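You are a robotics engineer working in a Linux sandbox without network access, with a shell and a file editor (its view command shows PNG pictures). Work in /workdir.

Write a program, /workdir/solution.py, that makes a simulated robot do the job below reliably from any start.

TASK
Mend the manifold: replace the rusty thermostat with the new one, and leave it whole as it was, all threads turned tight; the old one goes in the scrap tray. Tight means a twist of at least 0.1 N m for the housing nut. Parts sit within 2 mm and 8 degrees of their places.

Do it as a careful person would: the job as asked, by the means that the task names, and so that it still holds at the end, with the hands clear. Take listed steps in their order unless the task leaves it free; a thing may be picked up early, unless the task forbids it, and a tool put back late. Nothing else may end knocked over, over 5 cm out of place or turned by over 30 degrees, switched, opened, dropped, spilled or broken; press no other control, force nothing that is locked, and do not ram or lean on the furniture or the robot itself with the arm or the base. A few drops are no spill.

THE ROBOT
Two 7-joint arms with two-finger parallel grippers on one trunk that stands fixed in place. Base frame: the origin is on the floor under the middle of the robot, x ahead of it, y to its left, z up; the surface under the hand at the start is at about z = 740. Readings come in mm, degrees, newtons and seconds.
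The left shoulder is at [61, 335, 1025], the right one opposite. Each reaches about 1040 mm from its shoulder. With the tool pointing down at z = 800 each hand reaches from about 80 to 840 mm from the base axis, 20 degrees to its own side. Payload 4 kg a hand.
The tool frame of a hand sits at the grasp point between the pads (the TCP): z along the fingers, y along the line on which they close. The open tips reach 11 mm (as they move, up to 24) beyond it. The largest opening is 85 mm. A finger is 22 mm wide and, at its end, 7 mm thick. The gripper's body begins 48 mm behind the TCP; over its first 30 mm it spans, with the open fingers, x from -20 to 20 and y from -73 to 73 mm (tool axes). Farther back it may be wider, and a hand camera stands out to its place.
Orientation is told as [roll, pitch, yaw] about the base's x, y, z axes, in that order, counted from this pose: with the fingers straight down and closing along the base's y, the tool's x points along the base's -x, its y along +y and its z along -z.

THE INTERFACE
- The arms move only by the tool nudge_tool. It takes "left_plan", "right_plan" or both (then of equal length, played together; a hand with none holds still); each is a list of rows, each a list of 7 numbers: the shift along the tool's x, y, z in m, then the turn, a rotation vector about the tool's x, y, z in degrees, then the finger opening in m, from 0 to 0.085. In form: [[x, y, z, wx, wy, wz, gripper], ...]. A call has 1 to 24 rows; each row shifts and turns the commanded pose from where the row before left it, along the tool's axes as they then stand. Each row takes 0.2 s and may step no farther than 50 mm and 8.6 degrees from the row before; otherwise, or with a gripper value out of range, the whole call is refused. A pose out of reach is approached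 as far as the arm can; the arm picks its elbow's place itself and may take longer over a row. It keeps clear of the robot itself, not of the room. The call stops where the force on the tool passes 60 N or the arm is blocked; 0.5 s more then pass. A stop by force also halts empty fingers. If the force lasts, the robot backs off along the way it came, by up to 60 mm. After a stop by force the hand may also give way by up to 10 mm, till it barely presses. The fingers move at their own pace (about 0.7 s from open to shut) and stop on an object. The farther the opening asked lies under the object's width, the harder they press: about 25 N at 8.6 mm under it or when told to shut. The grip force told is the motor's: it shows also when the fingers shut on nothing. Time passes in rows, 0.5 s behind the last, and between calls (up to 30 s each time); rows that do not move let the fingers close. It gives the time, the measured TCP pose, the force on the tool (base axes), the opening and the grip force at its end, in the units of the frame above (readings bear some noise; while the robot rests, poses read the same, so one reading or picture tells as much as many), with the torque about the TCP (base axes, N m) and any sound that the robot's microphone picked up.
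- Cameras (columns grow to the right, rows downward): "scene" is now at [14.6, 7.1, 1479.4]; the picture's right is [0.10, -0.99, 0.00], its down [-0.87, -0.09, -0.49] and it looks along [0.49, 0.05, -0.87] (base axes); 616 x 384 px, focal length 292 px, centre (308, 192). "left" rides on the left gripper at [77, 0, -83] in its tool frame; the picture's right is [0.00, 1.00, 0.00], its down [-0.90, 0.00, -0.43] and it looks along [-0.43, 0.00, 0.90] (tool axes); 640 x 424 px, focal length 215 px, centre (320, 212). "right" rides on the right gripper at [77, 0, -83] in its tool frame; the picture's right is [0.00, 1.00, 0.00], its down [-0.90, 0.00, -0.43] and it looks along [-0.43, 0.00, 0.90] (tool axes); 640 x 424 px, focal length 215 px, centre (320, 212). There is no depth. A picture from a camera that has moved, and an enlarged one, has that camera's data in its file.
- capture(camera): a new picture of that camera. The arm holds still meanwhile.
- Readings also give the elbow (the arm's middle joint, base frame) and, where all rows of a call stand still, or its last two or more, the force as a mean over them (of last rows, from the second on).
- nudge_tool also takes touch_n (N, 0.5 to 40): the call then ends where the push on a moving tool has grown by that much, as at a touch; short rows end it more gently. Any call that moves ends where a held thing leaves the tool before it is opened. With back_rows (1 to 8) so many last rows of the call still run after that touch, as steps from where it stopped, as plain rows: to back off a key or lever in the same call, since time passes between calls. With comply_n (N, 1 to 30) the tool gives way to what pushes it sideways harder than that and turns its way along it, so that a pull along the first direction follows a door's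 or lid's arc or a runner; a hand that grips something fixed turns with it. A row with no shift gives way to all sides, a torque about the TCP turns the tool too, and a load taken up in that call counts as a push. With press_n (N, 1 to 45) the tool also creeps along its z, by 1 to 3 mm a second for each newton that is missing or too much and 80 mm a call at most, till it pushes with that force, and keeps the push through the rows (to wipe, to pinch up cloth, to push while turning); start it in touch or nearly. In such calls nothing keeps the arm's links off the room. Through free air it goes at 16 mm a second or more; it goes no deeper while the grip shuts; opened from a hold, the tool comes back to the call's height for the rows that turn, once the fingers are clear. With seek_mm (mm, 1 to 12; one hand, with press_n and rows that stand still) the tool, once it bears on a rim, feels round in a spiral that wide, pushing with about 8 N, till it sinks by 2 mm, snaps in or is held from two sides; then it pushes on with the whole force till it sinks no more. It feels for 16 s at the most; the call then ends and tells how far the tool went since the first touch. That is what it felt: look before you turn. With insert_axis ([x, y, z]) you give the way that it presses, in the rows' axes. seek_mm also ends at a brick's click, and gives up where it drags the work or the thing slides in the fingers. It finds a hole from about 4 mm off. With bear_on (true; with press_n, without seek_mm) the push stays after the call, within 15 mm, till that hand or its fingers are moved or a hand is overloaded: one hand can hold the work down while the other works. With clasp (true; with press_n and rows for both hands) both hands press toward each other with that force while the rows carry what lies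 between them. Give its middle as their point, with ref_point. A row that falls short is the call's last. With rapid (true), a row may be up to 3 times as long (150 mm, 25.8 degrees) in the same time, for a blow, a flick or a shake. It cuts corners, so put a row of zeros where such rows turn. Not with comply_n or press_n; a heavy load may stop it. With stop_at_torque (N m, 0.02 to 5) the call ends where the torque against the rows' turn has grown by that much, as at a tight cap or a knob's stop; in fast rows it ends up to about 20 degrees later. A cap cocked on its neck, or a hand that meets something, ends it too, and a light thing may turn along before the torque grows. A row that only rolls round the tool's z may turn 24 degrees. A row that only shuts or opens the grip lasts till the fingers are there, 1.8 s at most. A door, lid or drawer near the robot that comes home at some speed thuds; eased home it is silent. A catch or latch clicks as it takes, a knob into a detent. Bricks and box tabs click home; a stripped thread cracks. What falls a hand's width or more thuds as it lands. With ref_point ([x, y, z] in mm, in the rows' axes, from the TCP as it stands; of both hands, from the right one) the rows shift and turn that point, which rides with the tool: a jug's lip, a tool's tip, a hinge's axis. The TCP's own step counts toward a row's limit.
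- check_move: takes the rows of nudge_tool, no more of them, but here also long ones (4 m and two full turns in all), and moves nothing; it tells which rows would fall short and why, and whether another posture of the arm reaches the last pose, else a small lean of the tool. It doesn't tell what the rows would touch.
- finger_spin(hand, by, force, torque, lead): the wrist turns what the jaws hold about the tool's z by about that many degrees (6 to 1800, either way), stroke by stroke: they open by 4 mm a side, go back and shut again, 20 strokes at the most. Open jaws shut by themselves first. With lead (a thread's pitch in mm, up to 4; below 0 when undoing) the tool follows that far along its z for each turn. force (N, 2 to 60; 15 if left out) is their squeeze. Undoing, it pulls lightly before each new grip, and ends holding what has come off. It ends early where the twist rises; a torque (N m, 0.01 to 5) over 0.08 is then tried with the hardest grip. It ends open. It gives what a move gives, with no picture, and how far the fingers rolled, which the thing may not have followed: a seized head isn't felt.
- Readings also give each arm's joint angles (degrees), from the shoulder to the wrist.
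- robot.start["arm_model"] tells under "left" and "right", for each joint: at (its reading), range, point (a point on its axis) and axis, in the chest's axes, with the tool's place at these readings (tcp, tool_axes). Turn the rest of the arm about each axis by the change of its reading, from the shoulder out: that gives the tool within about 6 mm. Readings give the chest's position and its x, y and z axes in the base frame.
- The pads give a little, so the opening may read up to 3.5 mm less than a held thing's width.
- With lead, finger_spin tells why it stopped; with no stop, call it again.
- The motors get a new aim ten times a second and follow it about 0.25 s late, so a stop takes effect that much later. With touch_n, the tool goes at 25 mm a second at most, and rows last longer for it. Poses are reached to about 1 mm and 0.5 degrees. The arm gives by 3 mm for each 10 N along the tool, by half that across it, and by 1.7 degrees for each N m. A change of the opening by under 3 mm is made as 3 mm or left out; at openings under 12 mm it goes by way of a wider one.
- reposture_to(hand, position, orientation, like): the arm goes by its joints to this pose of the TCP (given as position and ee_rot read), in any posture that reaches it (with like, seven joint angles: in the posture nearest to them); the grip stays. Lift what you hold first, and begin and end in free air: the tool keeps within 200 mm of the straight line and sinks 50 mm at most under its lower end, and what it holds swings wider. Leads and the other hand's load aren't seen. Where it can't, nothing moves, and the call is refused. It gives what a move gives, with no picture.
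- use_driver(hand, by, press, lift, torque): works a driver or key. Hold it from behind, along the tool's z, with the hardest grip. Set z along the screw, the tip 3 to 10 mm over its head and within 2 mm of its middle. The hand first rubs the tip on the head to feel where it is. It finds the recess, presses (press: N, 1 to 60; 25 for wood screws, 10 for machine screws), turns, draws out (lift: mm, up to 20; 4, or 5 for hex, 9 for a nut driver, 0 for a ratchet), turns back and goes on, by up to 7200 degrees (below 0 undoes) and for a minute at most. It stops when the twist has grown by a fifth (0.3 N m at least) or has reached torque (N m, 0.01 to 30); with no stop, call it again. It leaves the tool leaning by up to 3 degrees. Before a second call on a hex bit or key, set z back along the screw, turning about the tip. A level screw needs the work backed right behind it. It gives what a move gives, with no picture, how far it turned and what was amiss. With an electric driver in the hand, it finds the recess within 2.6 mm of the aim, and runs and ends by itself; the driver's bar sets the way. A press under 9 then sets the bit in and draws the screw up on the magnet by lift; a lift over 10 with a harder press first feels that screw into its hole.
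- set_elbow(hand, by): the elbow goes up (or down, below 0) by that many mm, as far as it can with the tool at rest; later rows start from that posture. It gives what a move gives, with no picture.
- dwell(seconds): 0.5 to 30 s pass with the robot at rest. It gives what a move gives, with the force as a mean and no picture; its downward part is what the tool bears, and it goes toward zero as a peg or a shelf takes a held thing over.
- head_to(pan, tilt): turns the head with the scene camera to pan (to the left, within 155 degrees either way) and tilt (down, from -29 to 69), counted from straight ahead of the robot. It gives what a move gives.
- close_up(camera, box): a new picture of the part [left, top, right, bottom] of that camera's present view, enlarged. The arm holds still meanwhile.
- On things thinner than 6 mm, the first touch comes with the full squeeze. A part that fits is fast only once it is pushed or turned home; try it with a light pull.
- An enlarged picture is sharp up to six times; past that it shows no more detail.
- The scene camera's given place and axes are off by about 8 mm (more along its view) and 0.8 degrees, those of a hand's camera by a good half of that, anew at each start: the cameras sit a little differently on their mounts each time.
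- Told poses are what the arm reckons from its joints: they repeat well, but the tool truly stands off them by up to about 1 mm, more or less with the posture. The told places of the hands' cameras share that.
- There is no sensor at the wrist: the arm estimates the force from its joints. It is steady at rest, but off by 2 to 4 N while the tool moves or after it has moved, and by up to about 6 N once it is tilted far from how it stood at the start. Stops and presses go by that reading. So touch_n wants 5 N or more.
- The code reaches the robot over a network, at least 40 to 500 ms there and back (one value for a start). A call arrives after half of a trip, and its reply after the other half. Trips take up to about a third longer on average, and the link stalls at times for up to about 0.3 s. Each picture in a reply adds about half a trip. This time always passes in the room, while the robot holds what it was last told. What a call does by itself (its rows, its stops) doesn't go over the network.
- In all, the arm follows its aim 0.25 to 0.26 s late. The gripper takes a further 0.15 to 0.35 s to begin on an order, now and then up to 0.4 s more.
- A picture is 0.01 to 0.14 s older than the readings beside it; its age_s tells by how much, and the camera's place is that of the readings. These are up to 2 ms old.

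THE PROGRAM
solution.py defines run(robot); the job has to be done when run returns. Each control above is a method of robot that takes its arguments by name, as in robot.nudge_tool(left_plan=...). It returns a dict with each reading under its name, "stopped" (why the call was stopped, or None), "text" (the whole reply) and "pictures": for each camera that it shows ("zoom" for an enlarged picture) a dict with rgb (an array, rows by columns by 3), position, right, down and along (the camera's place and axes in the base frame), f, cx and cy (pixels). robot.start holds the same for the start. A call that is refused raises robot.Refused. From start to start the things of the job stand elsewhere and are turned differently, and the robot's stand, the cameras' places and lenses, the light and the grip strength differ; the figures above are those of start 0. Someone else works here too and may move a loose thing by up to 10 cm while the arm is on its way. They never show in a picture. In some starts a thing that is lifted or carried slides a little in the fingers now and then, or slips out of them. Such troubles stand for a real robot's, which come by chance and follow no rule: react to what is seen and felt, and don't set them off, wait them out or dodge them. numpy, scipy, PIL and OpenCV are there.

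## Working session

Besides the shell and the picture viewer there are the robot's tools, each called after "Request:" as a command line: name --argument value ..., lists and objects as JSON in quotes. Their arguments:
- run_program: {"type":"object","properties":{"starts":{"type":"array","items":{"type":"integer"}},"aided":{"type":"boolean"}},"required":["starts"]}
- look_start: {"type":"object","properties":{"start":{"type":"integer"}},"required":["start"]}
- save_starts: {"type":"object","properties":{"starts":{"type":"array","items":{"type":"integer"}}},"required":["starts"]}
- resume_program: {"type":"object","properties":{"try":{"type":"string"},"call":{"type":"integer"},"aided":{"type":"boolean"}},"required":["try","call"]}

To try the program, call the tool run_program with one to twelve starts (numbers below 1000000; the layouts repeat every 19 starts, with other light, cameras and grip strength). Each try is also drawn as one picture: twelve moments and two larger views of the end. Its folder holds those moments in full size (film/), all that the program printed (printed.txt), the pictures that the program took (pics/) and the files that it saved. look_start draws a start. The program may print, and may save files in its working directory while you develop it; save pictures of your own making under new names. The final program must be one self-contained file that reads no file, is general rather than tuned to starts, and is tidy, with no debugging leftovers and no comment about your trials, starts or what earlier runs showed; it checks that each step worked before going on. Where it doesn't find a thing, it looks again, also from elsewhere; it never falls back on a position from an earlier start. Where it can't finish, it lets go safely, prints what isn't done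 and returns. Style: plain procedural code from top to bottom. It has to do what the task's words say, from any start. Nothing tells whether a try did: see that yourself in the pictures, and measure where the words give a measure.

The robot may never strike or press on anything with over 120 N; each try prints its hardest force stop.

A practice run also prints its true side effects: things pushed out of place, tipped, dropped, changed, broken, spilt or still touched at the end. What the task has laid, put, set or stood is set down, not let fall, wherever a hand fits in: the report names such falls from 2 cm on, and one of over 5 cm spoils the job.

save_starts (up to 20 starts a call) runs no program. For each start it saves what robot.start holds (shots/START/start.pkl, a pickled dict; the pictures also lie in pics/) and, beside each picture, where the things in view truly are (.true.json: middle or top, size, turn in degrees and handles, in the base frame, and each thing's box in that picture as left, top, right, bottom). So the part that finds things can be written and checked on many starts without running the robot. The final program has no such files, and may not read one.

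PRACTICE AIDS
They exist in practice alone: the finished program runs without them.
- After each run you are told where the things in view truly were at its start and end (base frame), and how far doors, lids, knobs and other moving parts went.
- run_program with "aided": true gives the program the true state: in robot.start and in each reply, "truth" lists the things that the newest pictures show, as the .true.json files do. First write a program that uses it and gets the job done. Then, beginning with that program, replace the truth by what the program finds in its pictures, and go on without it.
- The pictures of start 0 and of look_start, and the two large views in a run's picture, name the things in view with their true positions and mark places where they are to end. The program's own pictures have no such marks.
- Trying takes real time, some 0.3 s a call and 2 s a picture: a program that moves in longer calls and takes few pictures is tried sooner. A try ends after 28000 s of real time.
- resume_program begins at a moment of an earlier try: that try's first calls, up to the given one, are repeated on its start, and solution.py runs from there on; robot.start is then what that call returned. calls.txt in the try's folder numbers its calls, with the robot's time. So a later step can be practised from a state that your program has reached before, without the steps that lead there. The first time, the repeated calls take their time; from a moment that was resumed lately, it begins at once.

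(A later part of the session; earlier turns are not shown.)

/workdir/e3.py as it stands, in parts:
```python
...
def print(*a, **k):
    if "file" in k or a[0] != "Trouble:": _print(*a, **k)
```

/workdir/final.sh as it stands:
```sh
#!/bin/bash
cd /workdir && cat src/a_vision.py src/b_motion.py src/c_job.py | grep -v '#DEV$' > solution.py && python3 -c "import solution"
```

```bash
cd /workdir && awk '$1>740 && $1<830' runs/041_start17/log.txt | cut -c1-230; echo; awk '$1>1385' runs/041_start1041/log.txt | cut -c1-250; echo; awk '$1>600 && $1<800' runs/041_start1045/log.txt | cut -c1-230
```

```text
 740.1 r drift [-0.91  0.17 -1.8 ] [-0.2  -0.09  0.14]  | w 55.1 g 0.0 J [28, 24, -30, 104, 15, 56, -14]
 740.1 r resync [-0.91  0.17 -1.8 ] [-0.2  -0.09  0.14]  | w 55.1 g 0.0 J [28, 24, -30, 104, 15, 56, -14]
 741.4 r seat score 0.73 at [356.71  25.99 812.  ] tilt 0.0 yaw 164.6 | w 55.1 g 0.0 J [28, 24, -30, 104, 15, 56, -14]
 749.1 r nut on stud score 0.29 at [404.42  16.71 818.86] tilt 0.0 yaw 122.4 | off [-48.58 117.71  79.36] tilt 0 dyaw -22 | w 55.1 g 0.1 J [31, 32, -22, 89, 13, 62, -26]
 751.9 r drift [ 0.29 -0.41  1.1 ] [ 0.14 -0.01  0.19]  | w 55.1 g 0.2 J [13, 29, -26, 95, 14, 59, -2]
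 753.2 r recognise 1 first nut 0.84 score 0.84 at [ 453.1  -100.98  741.18] tilt 0.0 yaw 84.1 | off [0.1  0.02 1.68] tilt 0 dyaw 0 | w 55.1 g 0.0 J [13, 29, -26, 95, 14, 59, -2]
 757.1 r recognise 1 first nut 0.81 score 0.80 at [ 453.3  -101.18  739.73] tilt 0.0 yaw 25.7 | off [ 0.3  -0.18  0.23] tilt 0 dyaw 2 | w 55.1 g 0.0 J [-11, 52, -79, 94, 52, 79, 35]
 757.1 r recognise 2 first nut 0.8 score 0.79 at [ 453.14 -100.91  741.03] tilt 0.0 yaw 24.9 | off [0.14 0.09 1.53] tilt 0 dyaw 1 | w 55.1 g 0.0 J [-11, 52, -79, 94, 52, 79, 35]
 757.1 r grip 6 room 1.0 cost None slant 0.0 (11.5, 15.3) open 24  | w 55.1 g 0.0 J [-11, 52, -79, 94, 52, 79, 35]
 762.4 r last look score 0.94 at [ 453.17 -100.52  740.61] tilt 0.0 yaw 144.2 | off [0.17 0.48 1.11] tilt 0 dyaw 0 | w 24.4 g 0.1 J [-7, 57, -65, 101, 58, 63, 6]
 769.6 r grasp False [ 0.53  0.02 -1.61]  | w 0.0 g 27.3 J [-5, 60, -60, 103, 63, 58, 2]
 771.8 r TROUBLE the jaws missed the first nut  | w 24.1 g 0.0 J [-6, 57, -65, 101, 58, 63, 5]
 777.4 r seat score 0.72 at [356.94  25.99 812.  ] tilt 0.0 yaw 164.4 | w 24.1 g 0.0 J [1, 45, -75, 100, 46, 72, 4]
 780.1 r drift [ 0.78 -0.58  0.9 ] [0.12 0.07 0.06]  | w 24.1 g 0.0 J [9, 48, -67, 88, 45, 75, -7]
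 783.6 r drift [ 0.78 -0.78  1.2 ] [ 0.09  0.05 -0.24]  | w 24.1 g 0.1 J [13, 42, -56, 88, 36, 70, -46]
 784.9 r nut on stud score 0.29 at [403.81  16.06 816.58] tilt 0.0 yaw 40.9 | off [  8.81 120.06  77.08] tilt 0 dyaw 15 | w 24.1 g 0.1 J [13, 42, -56, 88, 36, 70, -46]
 787.8 r drift [ 0.46 -0.89  1.  ] [-0.01 -0.22  0.32]  | w 24.1 g 0.1 J [-8, 44, -67, 94, 42, 71, -7]
 789.1 r recognise 1 first nut 0.85 score 0.84 at [ 395.17 -103.23  740.1 ] tilt 0.0 yaw 146.4 | off [0.17 0.77 0.6 ] tilt 0 dyaw 0 | w 24.1 g 0.1 J [-8, 44, -67, 94, 42, 71, -7]
 792.8 r drift [ 0.33 -0.97  0.8 ] [ 0.19 -0.23 -0.08]  | w 24.1 g 0.0 J [-13, 51, -86, 104, 53, 78, 45]
 794.1 r recognise 1 first nut 0.81 score 0.81 at [ 394.9  -103.13  741.42] tilt 0.0 yaw 83.3 | off [-0.1   0.87  1.92] tilt 0 dyaw -3 | w 24.1 g 0.0 J [-13, 51, -86, 104, 53, 78, 45]
 794.1 r recognise 2 first nut 0.82 score 0.81 at [ 395.13 -103.33  740.07] tilt 0.0 yaw 26.6 | off [0.13 0.67 0.57] tilt 0 dyaw 1 | w 24.1 g 0.0 J [-13, 51, -86, 104, 53, 78, 45]
 794.1 r grip 6 room 1.0 cost None slant 0.0 (11.5, 15.3) open 24  | w 24.1 g 0.0 J [-13, 51, -86, 104, 53, 78, 45]
 797.9 r last look score 0.93 at [ 395.28 -103.47  740.04] tilt 0.0 yaw 145.1 | off [0.28 0.53 0.54] tilt 0 dyaw -1 | w 24.1 g 0.0 J [-10, 62, -78, 111, 67, 70, 52]
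 803.8 r grasp False [ 0.92 -0.63 -1.64]  | w 12.9 g 37.8 J [-8, 67, -73, 113, 73, 66, 47]
 810.7 r load [ 0.24 -0.53  0.54] -0.92 [ 0.    0.1  -0.57] score 0.91 at [402.66  12.45 853.9 ] tilt 0.0 yaw -165.1 | off [-0.34  0.45 -0.6 ] tilt 0 dyaw -0 | w 12.9 g 37.5 J [6, 66, -87, 91, 66, 87, 98]
 810.7 r stud 0.56 [-0.46  0.32  0.  ]  | w 12.9 g 37.5 J [6, 66, -87, 91, 66, 87, 98]
 817.1 r lowered [ 0.19  0.17 -0.2 ]  | w 12.9 g 37.3 J [7, 68, -85, 93, 68, 84, 97]
 820.4 r tug 0.0  | w 12.9 g 37.7 J [7, 61, -76, 93, 61, 76, 41]
 827.5 r seat score 0.64 at [356.88  26.19 812.  ] tilt 0.0 yaw 164.5 | w 20.0 g 0.0 J [1, 46, -76, 100, 47, 73, 7]

1390.5 r seat score 0.63 at [466.86 -48.29 812.  ] tilt 0.0 yaw 38.4 | w 18.8 g 0.1 J [20, 26, -22, 99, 12, 57, -12]
1399.5 r drift [ 0.67 -0.31 -1.  ] [-0.27 -0.47 -0.1 ]  | w 18.8 g 0.1 J [81, 57, 94, 99, -57, 88, -33]
1400.8 r nut on stud score 0.87 at [430.48 -77.56 824.05] tilt 0.0 yaw 47.3 | off [ 0.48 -1.56  2.55] tilt 0 dyaw 0 | w 18.8 g 0.0 J [81, 57, 94, 99, -57, 88, -33]
1413.2 r twist 0.28 [(0, 13.1, -0.06), (4, 13.1, 0.23), (8, 13.7, 0.31), (12, 14.1, 0.27)] 0.04  | w 18.8 g 0.1 J [44, 32, 15, 103, -11, 46, 12]
1416.9 r drift [-0.23 -1.12 -0.9 ] [-0.   -0.22  0.1 ]  | w 18.8 g 0.0 J [49, 25, 18, 100, -9, 57, -1]
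1418.1 r seat score 0.63 at [466.69 -48.15 812.  ] tilt 0.0 yaw 38.4 | w 18.8 g 0.2 J [49, 25, 18, 100, -9, 57, -1]
1428.1 r nut on stud score 0.91 at [430.54 -77.79 822.65] tilt 0.0 yaw 165.7 | off [ 0.54 -1.79  1.15] tilt 0 dyaw -0 | w 18.8 g 0.0 J [-7, 51, -79, 95, 52, 78, 48]
1431.3 r drift [ 0.16 -1.41 -1.05] [-0.14 -0.14 -0.22]  | w 18.8 g 0.1 J [25, 28, -14, 98, 8, 55, 4]
1440.3 r twist 0.28 [(0, 12.7, -0.02), (4, 13.1, 0.24), (8, 13.7, 0.27), (12, 14.1, 0.24)] -0.06  | w 19.2 g 0.0 J [28, 33, -9, 102, 7, 45, -7]
1442.3 r STEP tighten the second nut  | w 19.2 g 0.2 J [27, 28, -10, 98, 6, 55, -6]
1446.4 r drift [-0.7 -1.1  0.8] [-0.1   0.02 -0.24]  | w 19.2 g 0.0 J [-8, 4, 12, 98, -1, 78, 7]
1451.0 r drift [-0.42 -0.54 -1.2 ] [-0.42 -0.27  0.08]  | w 19.2 g 0.1 J [27, 25, -12, 99, 6, 56, -8]
1452.2 r seat score 0.65 at [466.52 -48.31 812.  ] tilt 0.0 yaw 38.3 | w 19.2 g 0.1 J [27, 25, -12, 99, 6, 56, -8]
1454.8 r drift [-0.09 -0.73 -1.  ] [-0.31 -0.25 -0.12]  | w 19.2 g 0.1 J [28, 38, -12, 76, 8, 67, -3]
1458.3 r drift [ 0.61 -1.33 -1.  ] [-0.13 -0.29 -0.12]  | w 18.8 g 0.0 J [22, 39, -23, 76, 16, 68, 37]
1459.6 r nut on stud score 0.89 at [504.15 -19.76 822.4 ] tilt 0.0 yaw 167.6 | off [ 0.15 -1.76  0.9 ] tilt 0 dyaw -0 | w 18.8 g 0.0 J [22, 39, -23, 76, 16, 68, 37]
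1462.3 r drift [ 0.15 -0.94 -1.1 ] [-0.2  -0.22 -0.12]  | w 19.2 g 0.0 J [38, 38, 6, 78, -4, 64, 16]
1471.1 r twist 0.28 [(0, 12.7, -0.08), (4, 13.1, 0.32), (8, 13.7, 0.25), (12, 14.1, 0.34)] 0.01  | w 19.2 g 0.0 J [40, 42, 8, 82, -7, 56, 6]
1473.1 r STEP see that the rusty thermostat is still in the tray  | w 18.8 g 0.0 J [40, 38, 9, 78, -6, 64, 5]
1477.6 r drift [-1.1 -0.6  0.5] [-0.04 -0.09  0.02]  | w 18.8 g 0.0 J [12, 4, 34, 99, -2, 78, -1]
1481.5 r tray [ 508.66 -278.93] [118.12 147.71] 94.24 [([509.0, -277.0, 754.0], -85.0)]  | w 18.8 g 0.1 J [26, 14, 24, 99, -6, 68, 2]
1485.0 r recognise 1 rusty thermostat 0.68 score 0.67 at [ 508.64 -278.92  772.04] tilt 0.0 yaw 37.5 | off [-0.36 -0.92  0.04] tilt 0 dyaw -0 | w 18.8 g 0.0 J [22, 27, 22, 97, -11, 58, 4]
1489.1 r recognise 1 rusty thermostat 0.73 score 0.71 at [ 508.58 -279.87  771.53] tilt 0.0 yaw 38.3 | off [-0.42 -1.87 -0.47] tilt 0 dyaw 0 | w 18.8 g 0.0 J [-16, 30, -34, 95, 20, 60, 46]
1489.1 r recognise 2 rusty thermostat 0.61 score 0.61 at [ 508.96 -279.17  773.46] tilt 0.0 yaw 38.1 | off [-0.04 -1.17  1.46] tilt 0 dyaw 0 | w 18.8 g 0.0 J [-16, 30, -34, 95, 20, 60, 46]

 602.7 l recognise 1 new thermostat 0.3 score 0.38 at [385.12 604.22 845.73] tilt 21.8 yaw 169.2 | off [  1.83 311.53  80.01] tilt 140 dyaw -42 | w 85.1 g 0.1 J [-17, 20, 29, 108, -12, 55, 10]
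 608.0 l recognise 1 new thermostat 0.35 score 0.37 at [376.67 596.86 792.87] tilt 16.1 yaw 132.1 | off [ -8.27 302.27  27.03] tilt 140 dyaw -79 | w 85.1 g 0.1 J [7, 30, 66, 109, -31, 61, -39]
 616.3 l repostured [ 380.2  440.2 1069.6] None  | w 85.1 g 0.0 J [-14, 4, 5, 98, 0, 78, 1]
 618.1 l changes [] [array([366.55, 297.25, 762.  ]), array([458.08,  79.8 , 762.  ]), array([349.63, 572.75, 762.  ]), array([439.62,  96.01, 762.  ]), array([365.76, -42.57, 762.  ]), array([577.7 , 165.28, 762.  ]), array([ 645
 621.6 l recognise 1 new thermostat 0.29 score 0.74 at [383.92 295.11 758.33] tilt 140.3 yaw 57.9 | off [ 1.22 -1.09 -0.59] tilt 140 dyaw 27 | w 85.1 g 0.1 J [-1, 6, -7, 116, 1, 58, -1]
 635.6 l recognise 1 new thermostat 0.26 score 0.75 at [383.65 295.32 758.32] tilt 140.0 yaw -16.2 | off [ 0.96 -0.88 -0.61] tilt 140 dyaw -47 | w 85.1 g 0.1 J [-4, 12, -11, 118, 3, 50, -2]
 641.0 l recognise 1 new thermostat 0.26 score 0.83 at [383.86 294.87 758.28] tilt 140.4 yaw 25.1 | off [ 1.16 -1.33 -0.64] tilt 140 dyaw -6 | w 85.1 g 0.0 J [41, 13, 42, 120, -11, 51, -55]
 641.0 l recognise 2 new thermostat 0.21 score 0.75 at [383.99 295.19 759.2 ] tilt 140.2 yaw 5.9 | off [ 1.29 -1.01  0.28] tilt 140 dyaw -25 | w 85.1 g 0.0 J [41, 13, 42, 120, -11, 51, -55]
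 641.0 l sits [-58.35 384.85 -49.8 ] 62.31  | w 85.1 g 0.0 J [41, 13, 42, 120, -11, 51, -55]
 641.0 l spot [438. 417.] 62.32 55 158.0  | w 85.1 g 0.0 J [41, 13, 42, 120, -11, 51, -55]
 641.0 l grip 2 room 1.0 cost None slant 0.0 (50, 56) open 68  | w 85.1 g 0.0 J [41, 13, 42, 120, -11, 51, -55]
 650.6 l last look score 0.75 at [383.69 295.41 758.22] tilt 140.3 yaw -175.3 | off [ 1.   -0.79 -0.71] tilt 140 dyaw -26 | w 68.5 g 0.0 J [-23, 32, -38, 126, 36, 34, 17]
 655.3 l grasp False [ 0.1  -0.57  0.86]  | w 53.8 g 39.2 J [-16, 37, -30, 128, 44, 25, 11]
 665.1 l load [-0.53  0.48 -2.62] 1.58 [-0.83 -0.1   1.82] score 0.67 at [439.13 415.89 783.23] tilt 139.9 yaw -14.5 | off [ 1.61 -0.59  0.29] tilt 140 dyaw -27 | w 53.8 g 39.4 J [-19, 34, -8, 116, 8, 31, -97]
 669.8 l lowered [0.12 0.71 1.13]  | w 53.8 g 39.9 J [-18, 37, -6, 116, 8, 28, -98]
 676.2 l recognise 1 new thermostat 0.28 score 0.79 at [437.68 416.04 758.79] tilt 140.0 yaw 36.5 | off [ 0.98 -1.48 -0.15] tilt 140 dyaw 22 | w 69.1 g 0.1 J [-47, 26, -46, 107, 22, 56, -16]
 681.5 l recognise 1 new thermostat 0.31 score 0.75 at [437.71 416.33 759.7 ] tilt 140.2 yaw -158.3 | off [ 1.03 -1.2   0.77] tilt 140 dyaw 7 | w 69.1 g 0.0 J [-5, 19, 10, 109, -4, 53, -60]
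 681.5 l recognise 2 new thermostat 0.24 score 0.76 at [437.66 416.11 758.85] tilt 140.3 yaw 5.7 | off [ 0.98 -1.42 -0.08] tilt 140 dyaw -9 | w 69.1 g 0.0 J [-5, 19, 10, 109, -4, 53, -60]
 681.5 l spot [438. 417.] 62.32 55 158.0  | w 69.1 g 0.0 J [-5, 19, 10, 109, -4, 53, -60]
 681.5 l grip 1 room 1.0 cost None slant 28.0 (50, 56) open 68  | w 69.1 g 0.0 J [-5, 19, 10, 109, -4, 53, -60]
 693.2 l last look score 0.68 at [437.92 414.97 758.58] tilt 139.9 yaw -171.9 | off [ 1.23 -2.55 -0.36] tilt 140 dyaw -7 | w 69.1 g 0.1 J [6, 40, -8, 109, 38, 52, 33]
 697.9 l grasp False [ 0.14 -1.18 -0.15]  | w 54.1 g 39.1 J [5, 45, -5, 110, 41, 46, 30]
 704.5 l load [-2.72  0.23  0.98] -4.16 [-3.34 -0.04 -1.67] score 0.74 at [438.18 416.81 782.98] tilt 60.2 yaw -163.0 | off [ 1.43  0.2  -1.01] tilt 60 dyaw 3 | w 54.1 g 39.4 J [-70, 60, -36, 104, -18, 50, 133]
 707.0 l NOTE None stopped in row 4 (left hand): the held thing left the tool; the commanded pose is now the measured one []  | w 41.3 g 19.0 J [-72, 62, -37, 107, -18, 45, 137]
 707.0 l TROUBLE the new thermostat slipped out of the fingers  | w 41.3 g 19.0 J [-72, 62, -37, 107, -18, 45, 137]
 715.7 l recognise 1 new thermostat 0.23 score 0.69 at [443.74 415.54 764.25] tilt 58.6 yaw 175.1 | off [ 1.68 -1.04  1.17] tilt 59 dyaw -2 | w 48.0 g 0.1 J [27, 26, 56, 109, -25, 58, -13]
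 722.0 l recognise 1 new thermostat 0.23 score 0.66 at [444.   415.27 762.51] tilt 58.5 yaw -1.3 | off [ 1.95 -1.32 -0.57] tilt 59 dyaw 2 | w 48.0 g 0.0 J [36, 35, 75, 109, -37, 66, -70]
 722.0 l recognise 2 new thermostat 0.19 score 0.66 at [443.72 415.42 763.66] tilt 58.4 yaw -2.0 | off [ 1.66 -1.17  0.57] tilt 59 dyaw 1 | w 48.0 g 0.0 J [36, 35, 75, 109, -37, 66, -70]
 722.0 l sits [  1.38 505.08 -45.34] 54.42  | w 48.0 g 0.0 J [36, 35, 75, 109, -37, 66, -70]
 722.0 l spot [444. 420.] 63.0 55 155.0  | w 48.0 g 0.0 J [36, 35, 75, 109, -37, 66, -70]
 722.0 l grip 1 room 1.0 cost None slant 20.45 (50, 56) open 68  | w 48.0 g 0.0 J [36, 35, 75, 109, -37, 66, -70]
 735.6 l last look score 0.89 at [443.72 415.36 762.46] tilt 58.8 yaw 176.5 | off [ 1.69 -1.22 -0.62] tilt 59 dyaw -0 | w 67.8 g 0.0 J [28, 36, 30, 118, 7, 32, 80]
 740.1 l grasp False [0.03 0.3  0.08]  | w 53.1 g 39.8 J [24, 42, 28, 120, 7, 23, 82]
 746.1 l load [-0.94 -0.03  0.72] 1.14 [-0.37 -0.09  0.37] score 0.86 at [444.34 420.43 789.79] tilt 0.0 yaw -173.8 | off [ 1.34 -0.57 -0.21] tilt 0 dyaw 0 | w 53.1 g 39.5 J [-41, 44, -2, 109, -43, 53, 150]
 751.2 l lowered [-0.05  0.34 -0.31]  | w 53.1 g 39.2 J [-42, 47, -3, 110, -44, 50, 153]
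 760.3 l recognise 1 new thermostat 0.8 score 0.80 at [444.33 418.28 767.86] tilt 0.0 yaw 6.9 | off [ 1.33 -1.72 -0.14] tilt 0 dyaw -0 | w 67.8 g 0.1 J [18, 23, 43, 108, -19, 56, -38]
 763.8 l recognise 1 new thermostat 0.83 score 0.81 at [444.75 418.31 767.59] tilt 0.0 yaw 6.7 | off [ 1.75 -1.69 -0.41] tilt 0 dyaw -0 | w 67.8 g 0.1 J [37, 38, 79, 108, -41, 69, -85]
 763.8 l recognise 2 new thermostat 0.79 score 0.79 at [444.44 418.45 768.45] tilt 0.0 yaw 6.7 | off [ 1.44 -1.55  0.45] tilt 0 dyaw -0 | w 67.8 g 0.1 J [37, 38, 79, 108, -41, 69, -85]
 763.8 l grip 2 room 1.0 cost None slant 0.0 (9, 14) open 28  | w 67.8 g 0.1 J [37, 38, 79, 108, -41, 69, -85]
 770.2 l last look score 0.81 at [444.23 418.51 767.44] tilt 0.0 yaw -173.1 | off [ 1.23 -1.49 -0.56] tilt 0 dyaw -0 | w 28.2 g 0.0 J [-32, 30, -26, 112, 19, 41, -12]
 774.6 l grasp False [-0.23  0.19 -0.44]  | w 12.2 g 39.4 J [-29, 36, -22, 114, 23, 34, -16]
 781.2 l seat score 0.70 at [442.73 -91.76 812.  ] tilt 0.0 yaw 123.5 | w 12.2 g 39.5 J [20, 41, -46, 83, 30, 69, -3]
 784.4 l load [ 0.08 -0.58  1.61] -0.27 [-0.1   0.1  -0.31] score 0.70 at [442.87 -91.85 832.33] tilt 0.0 yaw 123.7 | off [ 0.87 -1.85  0.33] tilt 0 dyaw -0 | w 12.2 g 40.2 J [28, 51, -40, 73, 33, 68, -14]
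 789.8 l lowered [ 0.05 -0.19  0.03]  | w 12.2 g 40.4 J [28, 52, -39, 74, 34, 65, -14]
 793.7 l recognise 1 new thermostat 0.74 score 0.73 at [442.6  -91.31 808.14] tilt 0.0 yaw 122.7 | off [ 0.6  -1.31 -0.86] tilt 0 dyaw -0 | w 28.2 g 0.0 J [27, 48, -44, 69, 32, 75, 0]
 797.3 l recognise 1 new thermostat 0.74 score 0.74 at [442.51 -91.38 808.88] tilt 0.0 yaw 123.4 | off [ 0.51 -1.38 -0.12] tilt 0 dyaw 0 | w 28.2 g 0.1 J [54, 41, 12, 70, -8, 70, -43]
 797.3 l recognise 2 new thermostat 0.73 score 0.72 at [442.58 -91.42 808.67] tilt 0.0 yaw 122.9 | off [ 0.58 -1.42 -0.33] tilt 0 dyaw -0 | w 28.2 g 0.1 J [54, 41, 12, 70, -8, 70, -43]
 797.3 l sits [-0.14  0.35 -0.33] 0.53  | w 28.2 g 0.1 J [54, 41, 12, 70, -8, 70, -43]
 797.3 r STEP put the housing back  | w 26.9 g 0.1 J [-19, 4, 0, 98, 0, 78, 1]
```

```bash
cd /workdir && cp -r src src_v7 && ./final.sh && wc solution.py && grep -nE "log\(|DEV|truth|open\(|trial|earlier|start [0-9]" solution.py; python3 -m pyflakes solution.py 2>&1 | head; python3 - <<'E'
import ast,re
src=open('solution.py').read(); t=ast.parse(src)
names=[n.name for n in t.body if isinstance(n,(ast.FunctionDef,ast.ClassDef))]+[x.id for n in t.body if isinstance(n,ast.Assign) for x in n.targets if isinstance(x,ast.Name)]
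print([n for n in names if len(re.findall(r'\b'+n+r'\b',src))<2])
print(max(len(l) for l in src.splitlines()))
E
sed -n '/^def survey/,/^def calibrate/p' solution.py; sed -n '/^def likely_places/,/^SEAT_Z/p' solution.py; tail -60 solution.py
```

```text
 1396  8469 64635 solution.py
173:    r, g, b = np.log(rgb[seen & (np.abs(GRID - [450, 0]) < [190, 450]).all(2) & (rgb.max(2) < 250)] + 8.0).T
179:    return (np.log(rgb + 8.0) - view["cast"]).transpose(2, 0, 1)
python3.13: No module named pyflakes
[]
146
def survey(_):
    """First guesses at where things are. The cup of the new thermostat is noted as a place to keep off."""
    views = STATE["table"] = STATE["overviews"][:1] + STATE["table"][1:]
    for name, colour, height, radius in (("manifold", is_dark_green, 25, 70), ("tray", is_red, 10, 55), (NEW["name"], is_steel, 30, 22)):
        STATE["near"].update({name: place for place in patches(views, colour, TABLE + height, radius, 1)})
    spare = STATE["near"].get(NEW["name"])
    STATE["taken"] += [(cup, 80) for cup in patches(views, is_brown, TABLE + 35, 14) if spare is not None and apart(cup, spare) < 130]
    return True


def align_head():
    """Shift the head's camera so that it sees the manifold where the hands do. The housing hides the far side from it."""
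    head = STATE["overviews"][0]
    for patch in patches([head], is_dark_green, TABLE + 25, 70, 1):
        shift = (STATE["seat"][0] - patch - [20, 0, 0]) * [1, 1, 0]
        if np.linalg.norm(shift) < 70:
            STATE["table"][0] = dict(head, at=head["at"] + shift)


def calibrate(hand):
def likely_places(hand, colour, z, radius, near, sift=None):
    """Places to look for a thing: where it should be, then patches of its colour seen from there and from elsewhere.

    With sift, which picks places by the shape that lies there, they may also be on the manifold or in the tray,
    and what the head sees changed during this step, or in that colour, is looked at first.
    """
    def approachable(places):
        return [place for place in places if apart(place, shoulder(hand)) < REACH + 70 and read_off(room, place[None, None, :2]) > 20]

    if near is not None:
        yield near
    room = off_leaflet()
    if sift:
        overview()
        first, last = STATE["overviews"][0], STATE["overviews"][-1]
        for place in approachable(changes(first, last, z, radius)) + approachable(patches([last], colour, z, radius, 8))[:3]:
            hover(hand, place, height=CLEAR + 40)
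            yield from sift([place], 22)
    grounds = (is_wood, is_dark_green, is_red) if sift else (is_wood,)
    for lookout in ([] if near is None else [near]) + [(x, y * SIDE[hand]) for y in (150, 380, -80) for x in (360, 500)]:
        yaw = easy_yaw(hand, lookout)
        for by in (0, -75, 75):
            hover(hand, lookout, yaw + by, TABLE + 320)
            places = approachable(patches([wide_view(hand)], colour, z, radius, 4, grounds))
            yield from approachable(sift(places)) if sift else places


# ---------------------------------------------------------------- finding the things

SEAT_Z = TABLE + 72
        views.append(view)


def back_off(hand):
    """After trouble: free the fingers of whatever they don't carry and rise; an arm at the end of its reach starts afresh."""
    if not STATE["load"][hand] and STATE["jaws"][hand] == 0:
        move(hand, width(hand) + 7)
    cramped, (place, rotation) = STATE.pop("cramped", False), STATE["aim"][hand]
    try:
        move(hand, (at_height(place, max(place[2], TABLE + 360 if cramped else CLEAR)), rotation), step=15)
    except Trouble:
        cramped = STATE.pop("cramped", False)
    if cramped:
        STATE["misses"] += 1
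        unwind(hand)


def work(hand, step, arguments):
    """Repeat a step till it finds its work done. What this hand cannot see or reach, the other brings closer."""
    patience, trouble = 14, None
    while patience > -8:
        try:
            if trouble:
                back_off(hand)
            if patience <= 0 or (isinstance(trouble, Missing) and step is bring_closer):
                break
            if isinstance(trouble, Missing):
                work(OTHER[hand], bring_closer, (trouble.part,))
            if hand != STATE["working"]:
                overview()
                STATE["working"] = hand
            if step(hand, *arguments):
                return True
            trouble = None
        except Trouble as caught:
            print("Trouble:", caught)
            trouble = caught
        patience -= 5 if isinstance(trouble, Missing) else 1
    return False


def withdraw(hand):
    """Set down what the hand still holds and take it out of the way."""
    if STATE["load"][hand]:
        park(hand)
    go_home(hand)
    return True


def run(robot):
    begin(robot)
    for number, (what, hand, step, arguments) in enumerate(STEPS):
        STATE.update(working=None, overviews=[])
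        if not work(hand, step, arguments):
            print("Not done:", "; ".join(left[0] for left in STEPS[number:]))
            break
    else:
        print("Done: the new thermostat is in, both nuts are tight and the rusty one is in the scrap tray.")
    for hand in ("right", "left"):
        work(hand, withdraw, ())
```

Request:
run_program --starts '[200,201,202,203,204,205,206,207,208,209,210,211]'

```text
start 200: the program ran to its end; ended at 1310 s after 654 calls; force stops 0; side effects: none; picture: runs/042_start200/film.png
truly, at the start (base frame, mm): water manifold middle [443.0, -26.0, 785.0], turned -27.0 degrees; thermostat middle [408.0, 225.0, 773.0], turned 36.0 degrees; thermostat housing middle [447.0, -19.0, 845.0], turned -27.0 degrees; housing nut middle [405.0, 2.0, 827.0], turned -27.0 degrees; housing nut middle [489.0, -40.0, 827.0], turned -27.0 degrees; scrap tray top [423.0, -366.0, 744.0], turned -75.0 degrees; spare part board middle [457.0, 239.0, 760.0], turned -110.0 degrees; scrap tray middle [423.0, -366.0, 754.0], turned -75.0 degrees
truly, at the end (base frame, mm): water manifold middle [444.0, -26.0, 785.0], turned -27.0 degrees; thermostat middle [447.0, -19.0, 805.0], turned -27.0 degrees; thermostat housing middle [447.0, -20.0, 845.0], turned -27.0 degrees; housing nut middle [405.0, 2.0, 827.0], turned 21.0 degrees; housing nut middle [489.0, -40.0, 827.0], turned 79.0 degrees; rusty thermostat middle [424.0, -367.0, 768.0], turned -87.0 degrees; scrap tray top [423.0, -366.0, 744.0], turned -75.0 degrees; scrap tray middle [423.0, -366.0, 754.0], turned -75.0 degrees; red plug middle [487.0, 517.0, 748.0], turned 0.0 degrees; red plug middle [522.0, 552.0, 748.0], turned 0.0 degrees; red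 plug middle [557.0, 522.0, 748.0], turned 0.0 degrees; spare part board middle [457.0, 239.0, 760.0], turned -110.0 degrees; red plug middle [592.0, 557.0, 748.0], turned 0.0 degrees; black plug middle [627.0, 567.0, 748.0], turned 0.0 degrees
Done: the new thermostat is in, both nuts are tight and the rusty one is in the scrap tray.

start 201: the program ran to its end; ended at 1189 s after 651 calls; force stops 0; side effects: none; picture: runs/042_start201/film.png
truly, at the start (base frame, mm): water manifold middle [429.0, -14.0, 785.0], turned -37.0 degrees; thermostat middle [401.0, 360.0, 777.0], turned -98.0 degrees; thermostat housing middle [433.0, -8.0, 845.0], turned -37.0 degrees; housing nut middle [396.0, 20.0, 827.0], turned -37.0 degrees; housing nut middle [471.0, -37.0, 827.0], turned -37.0 degrees; scrap tray top [413.0, -266.0, 744.0], turned -101.0 degrees; scrap tray middle [413.0, -266.0, 754.0], turned -101.0 degrees; thermostat leaflet middle [705.0, 49.0, 873.0], turned -83.0 degrees; spare part board middle [401.0, 360.0, 760.0], turned -98.0 degrees
truly, at the end (base frame, mm): water manifold middle [429.0, -14.0, 785.0], turned -37.0 degrees; thermostat housing middle [433.0, -8.0, 845.0], turned -37.0 degrees; housing nut middle [396.0, 20.0, 827.0], turned 9.0 degrees; housing nut middle [471.0, -37.0, 827.0], turned 8.0 degrees; rusty thermostat middle [414.0, -266.0, 768.0], turned -67.0 degrees; scrap tray top [413.0, -266.0, 744.0], turned -101.0 degrees; spare part board middle [401.0, 360.0, 760.0], turned -98.0 degrees; scrap tray middle [413.0, -266.0, 754.0], turned -101.0 degrees; orange t-shirt middle [438.0, -620.0, 751.0], its own corners (two of the hem, then the upper outer ends) [[596.0, -574.0, 748.0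], [596.0, -666.0, 750.0], [493.0, -720.0, 750.0], [493.0, -519.0, 750.0]], the middle of its top edge [621.0, -619.0, 742.0], 29% lying open; red plug middle [487.0, 667.0, 748.0], turned 0.0 degrees; red plug middle [557.0, 672.0, 748.0], turned 0.0 degrees; red plug middle [522.0, 702.0, 748.0], turned 0.0 degrees
Done: the new thermostat is in, both nuts are tight and the rusty one is in the scrap tray.

start 202: the program ran to its end; ended at 1264 s after 653 calls; force stops 0; side effects: none; picture: runs/042_start202/film.png
truly, at the start (base frame, mm): water manifold middle [411.0, -57.0, 785.0], turned -51.0 degrees; thermostat middle [399.0, 322.0, 774.0], turned 13.0 degrees; thermostat housing middle [417.0, -52.0, 845.0], turned -51.0 degrees; housing nut middle [387.0, -16.0, 827.0], turned -51.0 degrees; housing nut middle [447.0, -89.0, 827.0], turned -51.0 degrees; rusty thermostat middle [417.0, -52.0, 805.0], turned -51.0 degrees; scrap tray top [402.0, -302.0, 744.0], turned -108.0 degrees; spare part board middle [394.0, 280.0, 760.0], turned -115.0 degrees; thermostat leaflet middle [650.0, -37.0, 873.0], turned -93.0 degrees; scrap tray middle [402.0, -302.0, 754.0], turned -108.0 degrees
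truly, at the end (base frame, mm): water manifold middle [411.0, -57.0, 785.0], turned -51.0 degrees; thermostat housing middle [417.0, -52.0, 845.0], turned -51.0 degrees; housing nut middle [387.0, -16.0, 827.0], turned -77.0 degrees; housing nut middle [447.0, -88.0, 827.0], turned -18.0 degrees; rusty thermostat middle [403.0, -303.0, 768.0], turned -51.0 degrees; scrap tray top [402.0, -302.0, 744.0], turned -108.0 degrees; scrap tray middle [402.0, -302.0, 754.0], turned -108.0 degrees; spare part board middle [394.0, 280.0, 760.0], turned -115.0 degrees; red plug middle [437.0, 617.0, 748.0], turned 0.0 degrees; red plug middle [507.0, 622.0, 748.0], turned 0.0 degrees; orange t-shirt middle [388.0, -670.0, 751.0], its own corners (two of the hem, then the upper outer ends) [[546.0, -624.0, 748.0], [546.0, -716.0, 750.0], [443.0, -770.0, 750.0], [443.0, -569.0, 750.0]], the middle of its top edge [571.0, -669.0, 742.0], 29% lying open; red plug middle [472.0, 652.0, 748.0], turned 0.0 degrees; red plug middle [542.0, 657.0, 748.0], turned 0.0 degrees; black plug middle [577.0, 667.0, 748.0], turned 0.0 degrees
Trouble: the housing slipped out of the fingers
Done: the new thermostat is in, both nuts are tight and the rusty one is in the scrap tray.

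start 203: the program ran to its end; ended at 1262 s after 649 calls; force stops 0; side effects: none; picture: runs/042_start203/film.png
truly, at the start (base frame, mm): water manifold middle [424.0, -47.0, 785.0], turned -105.0 degrees; thermostat middle [394.0, 280.0, 773.0], turned -82.0 degrees; thermostat housing middle [431.0, -49.0, 845.0], turned -105.0 degrees; housing nut middle [443.0, -4.0, 827.0], turned -105.0 degrees; housing nut middle [419.0, -94.0, 827.0], turned -105.0 degrees; scrap tray top [423.0, -257.0, 744.0], turned -91.0 degrees; scrap tray middle [423.0, -257.0, 754.0], turned -91.0 degrees; thermostat leaflet middle [657.0, -14.0, 873.0], turned -83.0 degrees; spare part board middle [379.0, 330.0, 760.0], turned -95.0 degrees
truly, at the end (base frame, mm): water manifold middle [424.0, -47.0, 785.0], turned -105.0 degrees; thermostat middle [432.0, -49.0, 805.0], turned -105.0 degrees; thermostat housing middle [432.0, -49.0, 845.0], turned -105.0 degrees; housing nut middle [443.0, -4.0, 827.0], turned -125.0 degrees; housing nut middle [419.0, -94.0, 827.0], turned -125.0 degrees; rusty thermostat middle [423.0, -257.0, 768.0], turned -105.0 degrees; scrap tray top [423.0, -257.0, 744.0], turned -91.0 degrees; spare part board middle [379.0, 330.0, 760.0], turned -95.0 degrees; red plug middle [437.0, 617.0, 748.0], turned 0.0 degrees; scrap tray middle [423.0, -257.0, 754.0], turned -91.0 degrees; red plug middle [507.0, 622.0, 748.0], turned 0.0 degrees; orange t-shirt middle [388.0, -670.0, 751.0], its own corners (two of the hem, then the upper outer ends) [[546.0, -624.0, 748.0], [546.0, -716.0, 750.0], [443.0, -770.0, 750.0], [443.0, -569.0, 750.0]], the middle of its top edge [571.0, -669.0, 742.0], 29% lying open; red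 plug middle [472.0, 652.0, 748.0], turned 0.0 degrees; red plug middle [542.0, 657.0, 748.0], turned 0.0 degrees; black plug middle [577.0, 667.0, 748.0], turned 0.0 degrees
Done: the new thermostat is in, both nuts are tight and the rusty one is in the scrap tray.

start 204: the program ran to its end; ended at 1500 s after 686 calls; force stops 0; side effects: none; picture: runs/042_start204/film.png
truly, at the start (base frame, mm): water manifold middle [470.0, -52.0, 785.0], turned -114.0 degrees; thermostat middle [415.0, 264.0, 773.0], turned 174.0 degrees; thermostat housing middle [477.0, -55.0, 845.0], turned -114.0 degrees; housing nut middle [496.0, -12.0, 827.0], turned -114.0 degrees; housing nut middle [458.0, -98.0, 827.0], turned -114.0 degrees; scrap tray top [418.0, -301.0, 744.0], turned -74.0 degrees; scrap tray middle [418.0, -301.0, 754.0], turned -74.0 degrees; spare part board middle [473.0, 273.0, 760.0], turned -118.0 degrees; thermostat leaflet middle [702.0, -23.0, 873.0], turned -87.0 degrees
truly, at the end (base frame, mm): water manifold middle [471.0, -52.0, 785.0], turned -114.0 degrees; thermostat middle [478.0, -56.0, 805.0], turned 66.0 degrees; thermostat housing middle [478.0, -55.0, 845.0], turned -113.0 degrees; housing nut middle [496.0, -12.0, 827.0], turned -137.0 degrees; housing nut middle [459.0, -98.0, 827.0], turned -137.0 degrees; rusty thermostat middle [418.0, -302.0, 768.0], turned -114.0 degrees; scrap tray top [418.0, -301.0, 744.0], turned -74.0 degrees; scrap tray middle [418.0, -301.0, 754.0], turned -74.0 degrees; red plug middle [487.0, 567.0, 748.0], turned 0.0 degrees; spare part board middle [473.0, 273.0, 760.0], turned -118.0 degrees; red plug middle [522.0, 602.0, 748.0], turned 0.0 degrees; red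 plug middle [557.0, 572.0, 748.0], turned 0.0 degrees; red plug middle [592.0, 607.0, 748.0], turned 0.0 degrees; orange t-shirt middle [438.0, -720.0, 751.0], its own corners (two of the hem, then the upper outer ends) [[595.0, -674.0, 748.0], [595.0, -766.0, 750.0], [493.0, -820.0, 750.0], [493.0, -619.0, 750.0]], the middle of its top edge [621.0, -720.0, 742.0], 29% lying open; black plug middle [627.0, 617.0, 748.0], turned 0.0 degrees
Trouble: the housing is no longer where it was
Done: the new thermostat is in, both nuts are tight and the rusty one is in the scrap tray.

start 205: the program ran to its end; ended at 1320 s after 727 calls; force stops 0; side effects: none; picture: runs/042_start205/film.png
truly, at the start (base frame, mm): water manifold middle [462.0, -41.0, 785.0], turned -141.0 degrees; thermostat middle [482.0, 327.0, 765.0], turned -104.0 degrees; thermostat housing middle [467.0, -47.0, 845.0], turned -141.0 degrees; housing nut middle [504.0, -18.0, 827.0], turned -141.0 degrees; housing nut middle [430.0, -77.0, 827.0], turned -141.0 degrees; scrap tray top [509.0, -277.0, 744.0], turned -85.0 degrees; spare part board middle [545.0, 341.0, 760.0], turned -84.0 degrees; scrap tray middle [509.0, -277.0, 754.0], turned -85.0 degrees; thermostat leaflet middle [741.0, -8.0, 873.0], turned -91.0 degrees
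truly, at the end (base frame, mm): water manifold middle [462.0, -41.0, 785.0], turned -141.0 degrees; thermostat housing middle [467.0, -48.0, 845.0], turned -142.0 degrees; housing nut middle [504.0, -18.0, 827.0], turned 139.0 degrees; housing nut middle [430.0, -77.0, 827.0], turned -102.0 degrees; rusty thermostat middle [509.0, -277.0, 768.0], turned -142.0 degrees; scrap tray top [509.0, -277.0, 744.0], turned -85.0 degrees; spare part board middle [545.0, 341.0, 760.0], turned -84.0 degrees; scrap tray middle [509.0, -277.0, 754.0], turned -85.0 degrees; red plug middle [537.0, 617.0, 748.0], turned 0.0 degrees; orange t-shirt middle [488.0, -670.0, 751.0], its own corners (two of the hem, then the upper outer ends) [[645.0, -624.0, 748.0], [645.0, -716.0, 750.0], [543.0, -770.0, 750.0], [543.0, -569.0, 750.0]], the middle of its top edge [671.0, -670.0, 742.0], 29% lying open; red plug middle [572.0, 652.0, 748.0], turned 0.0 degrees; red plug middle [607.0, 622.0, 748.0], turned 0.0 degrees
Trouble: the second nut is no longer where it was
Done: the new thermostat is in, both nuts are tight and the rusty one is in the scrap tray.

start 206: the program ran to its end; ended at 1245 s after 646 calls; force stops 0; side effects: none; picture: runs/042_start206/film.png
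truly, at the start (base frame, mm): water manifold middle [359.0, -62.0, 785.0], turned -46.0 degrees; thermostat middle [413.0, 297.0, 774.0], turned -35.0 degrees; thermostat housing middle [365.0, -56.0, 845.0], turned -46.0 degrees; housing nut middle [332.0, -23.0, 827.0], turned -46.0 degrees; housing nut middle [397.0, -90.0, 827.0], turned -46.0 degrees; scrap tray top [386.0, -318.0, 744.0], turned -114.0 degrees; scrap tray middle [386.0, -318.0, 754.0], turned -114.0 degrees; thermostat leaflet middle [637.0, 44.0, 873.0], turned -84.0 degrees
truly, at the end (base frame, mm): water manifold middle [359.0, -62.0, 785.0], turned -46.0 degrees; thermostat housing middle [365.0, -56.0, 845.0], turned -46.0 degrees; housing nut middle [332.0, -23.0, 827.0], turned -1.0 degrees; housing nut middle [397.0, -90.0, 827.0], turned -4.0 degrees; rusty thermostat middle [388.0, -319.0, 768.0], turned -75.0 degrees; scrap tray top [386.0, -318.0, 744.0], turned -114.0 degrees; spare part board middle [382.0, 332.0, 760.0], turned -109.0 degrees; scrap tray middle [386.0, -318.0, 754.0], turned -114.0 degrees; red plug middle [437.0, 617.0, 748.0], turned 0.0 degrees; red plug middle [507.0, 622.0, 748.0], turned 0.0 degrees; orange t-shirt middle [388.0, -670.0, 751.0], its own corners (two of the hem, then the upper outer ends) [[546.0, -624.0, 748.0], [546.0, -716.0, 750.0], [443.0, -770.0, 750.0], [443.0, -569.0, 750.0]], the middle of its top edge [571.0, -669.0, 742.0], 29% lying open; red plug middle [472.0, 652.0, 748.0], turned 0.0 degrees; red plug middle [542.0, 657.0, 748.0], turned 0.0 degrees; black plug middle [577.0, 667.0, 748.0], turned 0.0 degrees
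Done: the new thermostat is in, both nuts are tight and the rusty one is in the scrap tray.

start 207: the program ran to its end; ended at 1354 s after 649 calls; force stops 0; side effects: none; picture: runs/042_start207/film.png
truly, at the start (base frame, mm): water manifold middle [355.0, 19.0, 785.0], turned -15.0 degrees; thermostat middle [415.0, 221.0, 774.0], turned -48.0 degrees; thermostat housing middle [357.0, 26.0, 845.0], turned -15.0 degrees; housing nut middle [311.0, 39.0, 827.0], turned -15.0 degrees; housing nut middle [402.0, 14.0, 827.0], turned -15.0 degrees; rusty thermostat middle [357.0, 26.0, 805.0], turned -15.0 degrees; scrap tray top [428.0, -329.0, 744.0], turned -63.0 degrees; spare part board middle [439.0, 254.0, 760.0], turned -86.0 degrees; thermostat leaflet middle [655.0, 6.0, 873.0], turned -85.0 degrees; scrap tray middle [428.0, -329.0, 754.0], turned -63.0 degrees
truly, at the end (base frame, mm): water manifold middle [355.0, 19.0, 785.0], turned -15.0 degrees; thermostat middle [357.0, 26.0, 805.0], turned -16.0 degrees; thermostat housing middle [357.0, 26.0, 845.0], turned -15.0 degrees; housing nut middle [311.0, 39.0, 827.0], turned 22.0 degrees; housing nut middle [402.0, 14.0, 827.0], turned 79.0 degrees; rusty thermostat middle [428.0, -329.0, 768.0], turned -75.0 degrees; scrap tray top [428.0, -329.0, 744.0], turned -63.0 degrees; scrap tray middle [428.0, -329.0, 754.0], turned -63.0 degrees; red plug middle [437.0, 567.0, 748.0], turned 0.0 degrees; red plug middle [507.0, 572.0, 748.0], turned 0.0 degrees; red plug middle [472.0, 602.0, 748.0], turned 0.0 degrees; spare part board middle [439.0, 254.0, 760.0], turned -86.0 degrees; red plug middle [542.0, 607.0, 748.0], turned 0.0 degrees; black plug middle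 [577.0, 617.0, 748.0], turned 0.0 degrees; orange t-shirt middle [388.0, -720.0, 751.0], its own corners (two of the hem, then the upper outer ends) [[545.0, -674.0, 748.0], [545.0, -766.0, 750.0], [443.0, -820.0, 750.0], [443.0, -619.0, 750.0]], the middle of its top edge [571.0, -720.0, 742.0], 29% lying open
Done: the new thermostat is in, both nuts are tight and the rusty one is in the scrap tray.

start 208: the program ran to its end; ended at 1334 s after 698 calls; force stops 0; side effects: none; picture: runs/042_start208/film.png
truly, at the start (base frame, mm): water manifold middle [467.0, -24.0, 785.0], turned -86.0 degrees; thermostat middle [484.0, 414.0, 765.0], turned -77.0 degrees; thermostat housing middle [475.0, -23.0, 845.0], turned -86.0 degrees; housing nut middle [472.0, 24.0, 827.0], turned -86.0 degrees; housing nut middle [478.0, -70.0, 827.0], turned -86.0 degrees; scrap tray top [456.0, -219.0, 744.0], turned -90.0 degrees; scrap tray middle [456.0, -219.0, 754.0], turned -90.0 degrees; spare part board middle [426.0, 386.0, 760.0], turned -72.0 degrees
truly, at the end (base frame, mm): water manifold middle [467.0, -24.0, 785.0], turned -86.0 degrees; thermostat housing middle [474.0, -23.0, 845.0], turned -86.0 degrees; housing nut middle [472.0, 24.0, 827.0], turned -107.0 degrees; housing nut middle [478.0, -70.0, 827.0], turned -105.0 degrees; rusty thermostat middle [456.0, -219.0, 768.0], turned -86.0 degrees; scrap tray top [456.0, -219.0, 744.0], turned -90.0 degrees; spare part board middle [426.0, 386.0, 760.0], turned -72.0 degrees; orange t-shirt middle [438.0, -620.0, 751.0], its own corners (two of the hem, then the upper outer ends) [[596.0, -574.0, 748.0], [596.0, -666.0, 750.0], [493.0, -720.0, 750.0], [493.0, -519.0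, 750.0]], the middle of its top edge [621.0, -619.0, 742.0], 29% lying open; scrap tray middle [456.0, -219.0, 754.0], turned -90.0 degrees; red plug middle [487.0, 667.0, 748.0], turned 0.0 degrees; red plug middle [557.0, 672.0, 748.0], turned 0.0 degrees; red plug middle [522.0, 702.0, 748.0], turned 0.0 degrees
Done: the new thermostat is in, both nuts are tight and the rusty one is in the scrap tray.

start 209: the program ran to its end; ended at 1309 s after 717 calls; force stops 0; side effects: none; picture: runs/042_start209/film.png
truly, at the start (base frame, mm): water manifold middle [436.0, -94.0, 785.0], turned -57.0 degrees; thermostat middle [384.0, 294.0, 762.0], turned -149.0 degrees; thermostat housing middle [442.0, -90.0, 845.0], turned -57.0 degrees; housing nut middle [416.0, -51.0, 827.0], turned -57.0 degrees; housing nut middle [468.0, -129.0, 827.0], turned -57.0 degrees; scrap tray top [460.0, -308.0, 744.0], turned -92.0 degrees; spare part board middle [462.0, 241.0, 760.0], turned -56.0 degrees; thermostat leaflet middle [699.0, -4.0, 873.0], turned -80.0 degrees; scrap tray middle [460.0, -308.0, 754.0], turned -92.0 degrees
truly, at the end (base frame, mm): water manifold middle [436.0, -94.0, 785.0], turned -57.0 degrees; thermostat housing middle [442.0, -90.0, 845.0], turned -56.0 degrees; housing nut middle [416.0, -51.0, 827.0], turned -23.0 degrees; housing nut middle [468.0, -129.0, 827.0], turned -25.0 degrees; rusty thermostat middle [462.0, -308.0, 768.0], turned -56.0 degrees; scrap tray top [460.0, -308.0, 744.0], turned -92.0 degrees; scrap tray middle [460.0, -308.0, 754.0], turned -92.0 degrees; red plug middle [487.0, 567.0, 748.0], turned 0.0 degrees; spare part board middle [462.0, 241.0, 760.0], turned -56.0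 degrees; red plug middle [522.0, 602.0, 748.0], turned 0.0 degrees; red plug middle [557.0, 572.0, 748.0], turned 0.0 degrees; red plug middle [592.0, 607.0, 748.0], turned 0.0 degrees; orange t-shirt middle [438.0, -720.0, 751.0], its own corners (two of the hem, then the upper outer ends) [[595.0, -674.0, 748.0], [595.0, -766.0, 750.0], [493.0, -820.0, 750.0], [493.0, -619.0, 750.0]], the middle of its top edge [621.0, -720.0, 742.0], 29% lying open; black plug middle [627.0, 617.0, 748.0], turned 0.0 degrees
Done: the new thermostat is in, both nuts are tight and the rusty one is in the scrap tray.

start 210: the program ran to its end; ended at 1213 s after 653 calls; force stops 0; side effects: none; picture: runs/042_start210/film.png
truly, at the start (base frame, mm): water manifold middle [597.0, 12.0, 785.0], turned -82.0 degrees; thermostat middle [575.0, 295.0, 773.0], turned -162.0 degrees; thermostat housing middle [605.0, 13.0, 845.0], turned -82.0 degrees; housing nut middle [598.0, 59.0, 827.0], turned -82.0 degrees; housing nut middle [611.0, -34.0, 827.0], turned -82.0 degrees; scrap tray top [543.0, -306.0, 744.0], turned -100.0 degrees; spare part board middle [519.0, 276.0, 760.0], turned -108.0 degrees; scrap tray middle [543.0, -306.0, 754.0], turned -100.0 degrees; thermostat leaflet middle [823.0, -15.0, 873.0], turned -92.0 degrees
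truly, at the end (base frame, mm): water manifold middle [597.0, 12.0, 785.0], turned -82.0 degrees; thermostat housing middle [604.0, 13.0, 845.0], turned -81.0 degrees; housing nut middle [598.0, 59.0, 827.0], turned -96.0 degrees; housing nut middle [611.0, -34.0, 827.0], turned -38.0 degrees; rusty thermostat middle [543.0, -307.0, 768.0], turned -112.0 degrees; scrap tray top [543.0, -306.0, 744.0], turned -100.0 degrees; scrap tray middle [543.0, -306.0, 754.0], turned -100.0 degrees; spare part board middle [519.0, 276.0, 760.0], turned -108.0 degrees; red plug middle [587.0, 567.0, 748.0], turned 0.0 degrees; red plug middle [622.0, 602.0, 748.0], turned 0.0 degrees; red plug middle [657.0, 572.0, 748.0], turned 0.0 degrees
Done: the new thermostat is in, both nuts are tight and the rusty one is in the scrap tray.

start 211: the program ran to its end; ended at 1328 s after 664 calls; force stops 0; side effects: none; picture: runs/042_start211/film.png
truly, at the start (base frame, mm): water manifold middle [368.0, -120.0, 785.0], turned -121.0 degrees; thermostat middle [425.0, 252.0, 773.0], turned 95.0 degrees; thermostat housing middle [374.0, -124.0, 845.0], turned -121.0 degrees; housing nut middle [398.0, -83.0, 827.0], turned -121.0 degrees; housing nut middle [350.0, -164.0, 827.0], turned -121.0 degrees; rusty thermostat middle [374.0, -124.0, 805.0], turned -121.0 degrees; scrap tray top [435.0, -359.0, 744.0], turned -125.0 degrees; scrap tray middle [435.0, -359.0, 754.0], turned -125.0 degrees; thermostat leaflet middle [659.0, -81.0, 873.0], turned -86.0 degrees; spare part board middle [393.0, 213.0, 760.0], turned -71.0 degrees
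truly, at the end (base frame, mm): water manifold middle [368.0, -119.0, 785.0], turned -121.0 degrees; thermostat housing middle [374.0, -123.0, 845.0], turned -121.0 degrees; housing nut middle [399.0, -83.0, 827.0], turned -145.0 degrees; housing nut middle [350.0, -163.0, 827.0], turned -87.0 degrees; rusty thermostat middle [436.0, -359.0, 768.0], turned -120.0 degrees; scrap tray top [435.0, -359.0, 744.0], turned -125.0 degrees; red plug middle [437.0, 517.0, 748.0], turned 0.0 degrees; scrap tray middle [435.0, -359.0, 754.0], turned -125.0 degrees; red plug middle [472.0, 552.0, 748.0], turned 0.0 degrees; red plug middle [507.0, 522.0, 748.0], turned 0.0 degrees; red plug middle [542.0, 557.0, 748.0], turned 0.0 degrees; spare part board middle [393.0, 213.0, 760.0], turned -71.0 degrees; black plug middle [577.0, 567.0, 748.0], turned 0.0 degrees
Done: the new thermostat is in, both nuts are tight and the rusty one is in the scrap tray.
```

```bash
cd /workdir && ls runs/042_start200/film; head -5 runs/042_start200/calls.txt; tail -45 runs/042_start200/calls.txt | cut -c1-200; python3 -c "
from PIL import Image
print(Image.open('runs/042_start200/film.png').size)"
```

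```text
00_0s.png
01_46s.png
02_81s.png
03_163s.png
04_262s.png
05_391s.png
06_561s.png
07_659s.png
08_795s.png
09_1020s.png
10_1226s.png
11_1310s.png
1 5.5 s nudge_tool
2 6.4 s nudge_tool
3 11.9 s nudge_tool
4 12.9 s nudge_tool
5 14.1 s dwell
610 1239.9 s nudge_tool
611 1243.1 s nudge_tool
612 1244.4 s nudge_tool
613 1245.3 s nudge_tool
614 1246.2 s nudge_tool
615 1248.5 s nudge_tool
616 1249.5 s nudge_tool
617 1253.0 s nudge_tool
618 1254.2 s dwell
619 1254.5 s capture
620 1257.9 s nudge_tool
621 1259.2 s dwell
622 1259.3 s close_up
623 1261.6 s nudge_tool
624 1262.8 s dwell
625 1263.0 s close_up
626 1264.8 s nudge_tool
627 1266.1 s dwell
628 1266.3 s close_up
629 1269.5 s nudge_tool
630 1272.7 s nudge_tool
631 1274.0 s nudge_tool
632 1274.9 s nudge_tool
633 1275.8 s nudge_tool
634 1278.1 s nudge_tool
635 1279.0 s nudge_tool
636 1282.6 s nudge_tool
637 1287.5 s reposture_to
638 1288.7 s dwell
639 1288.9 s capture
640 1290.8 s nudge_tool
641 1291.0 s capture
642 1292.8 s nudge_tool
643 1294.1 s dwell
644 1294.3 s close_up
645 1296.6 s nudge_tool
646 1297.8 s dwell
647 1298.1 s close_up
648 1301.9 s nudge_tool
649 1305.5 s reposture_to
650 1306.4 s nudge_tool
651 1307.3 s nudge_tool
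652 1308.5 s dwell
653 1308.7 s capture
654 1309.7 s nudge_tool
(1280, 1000)
```

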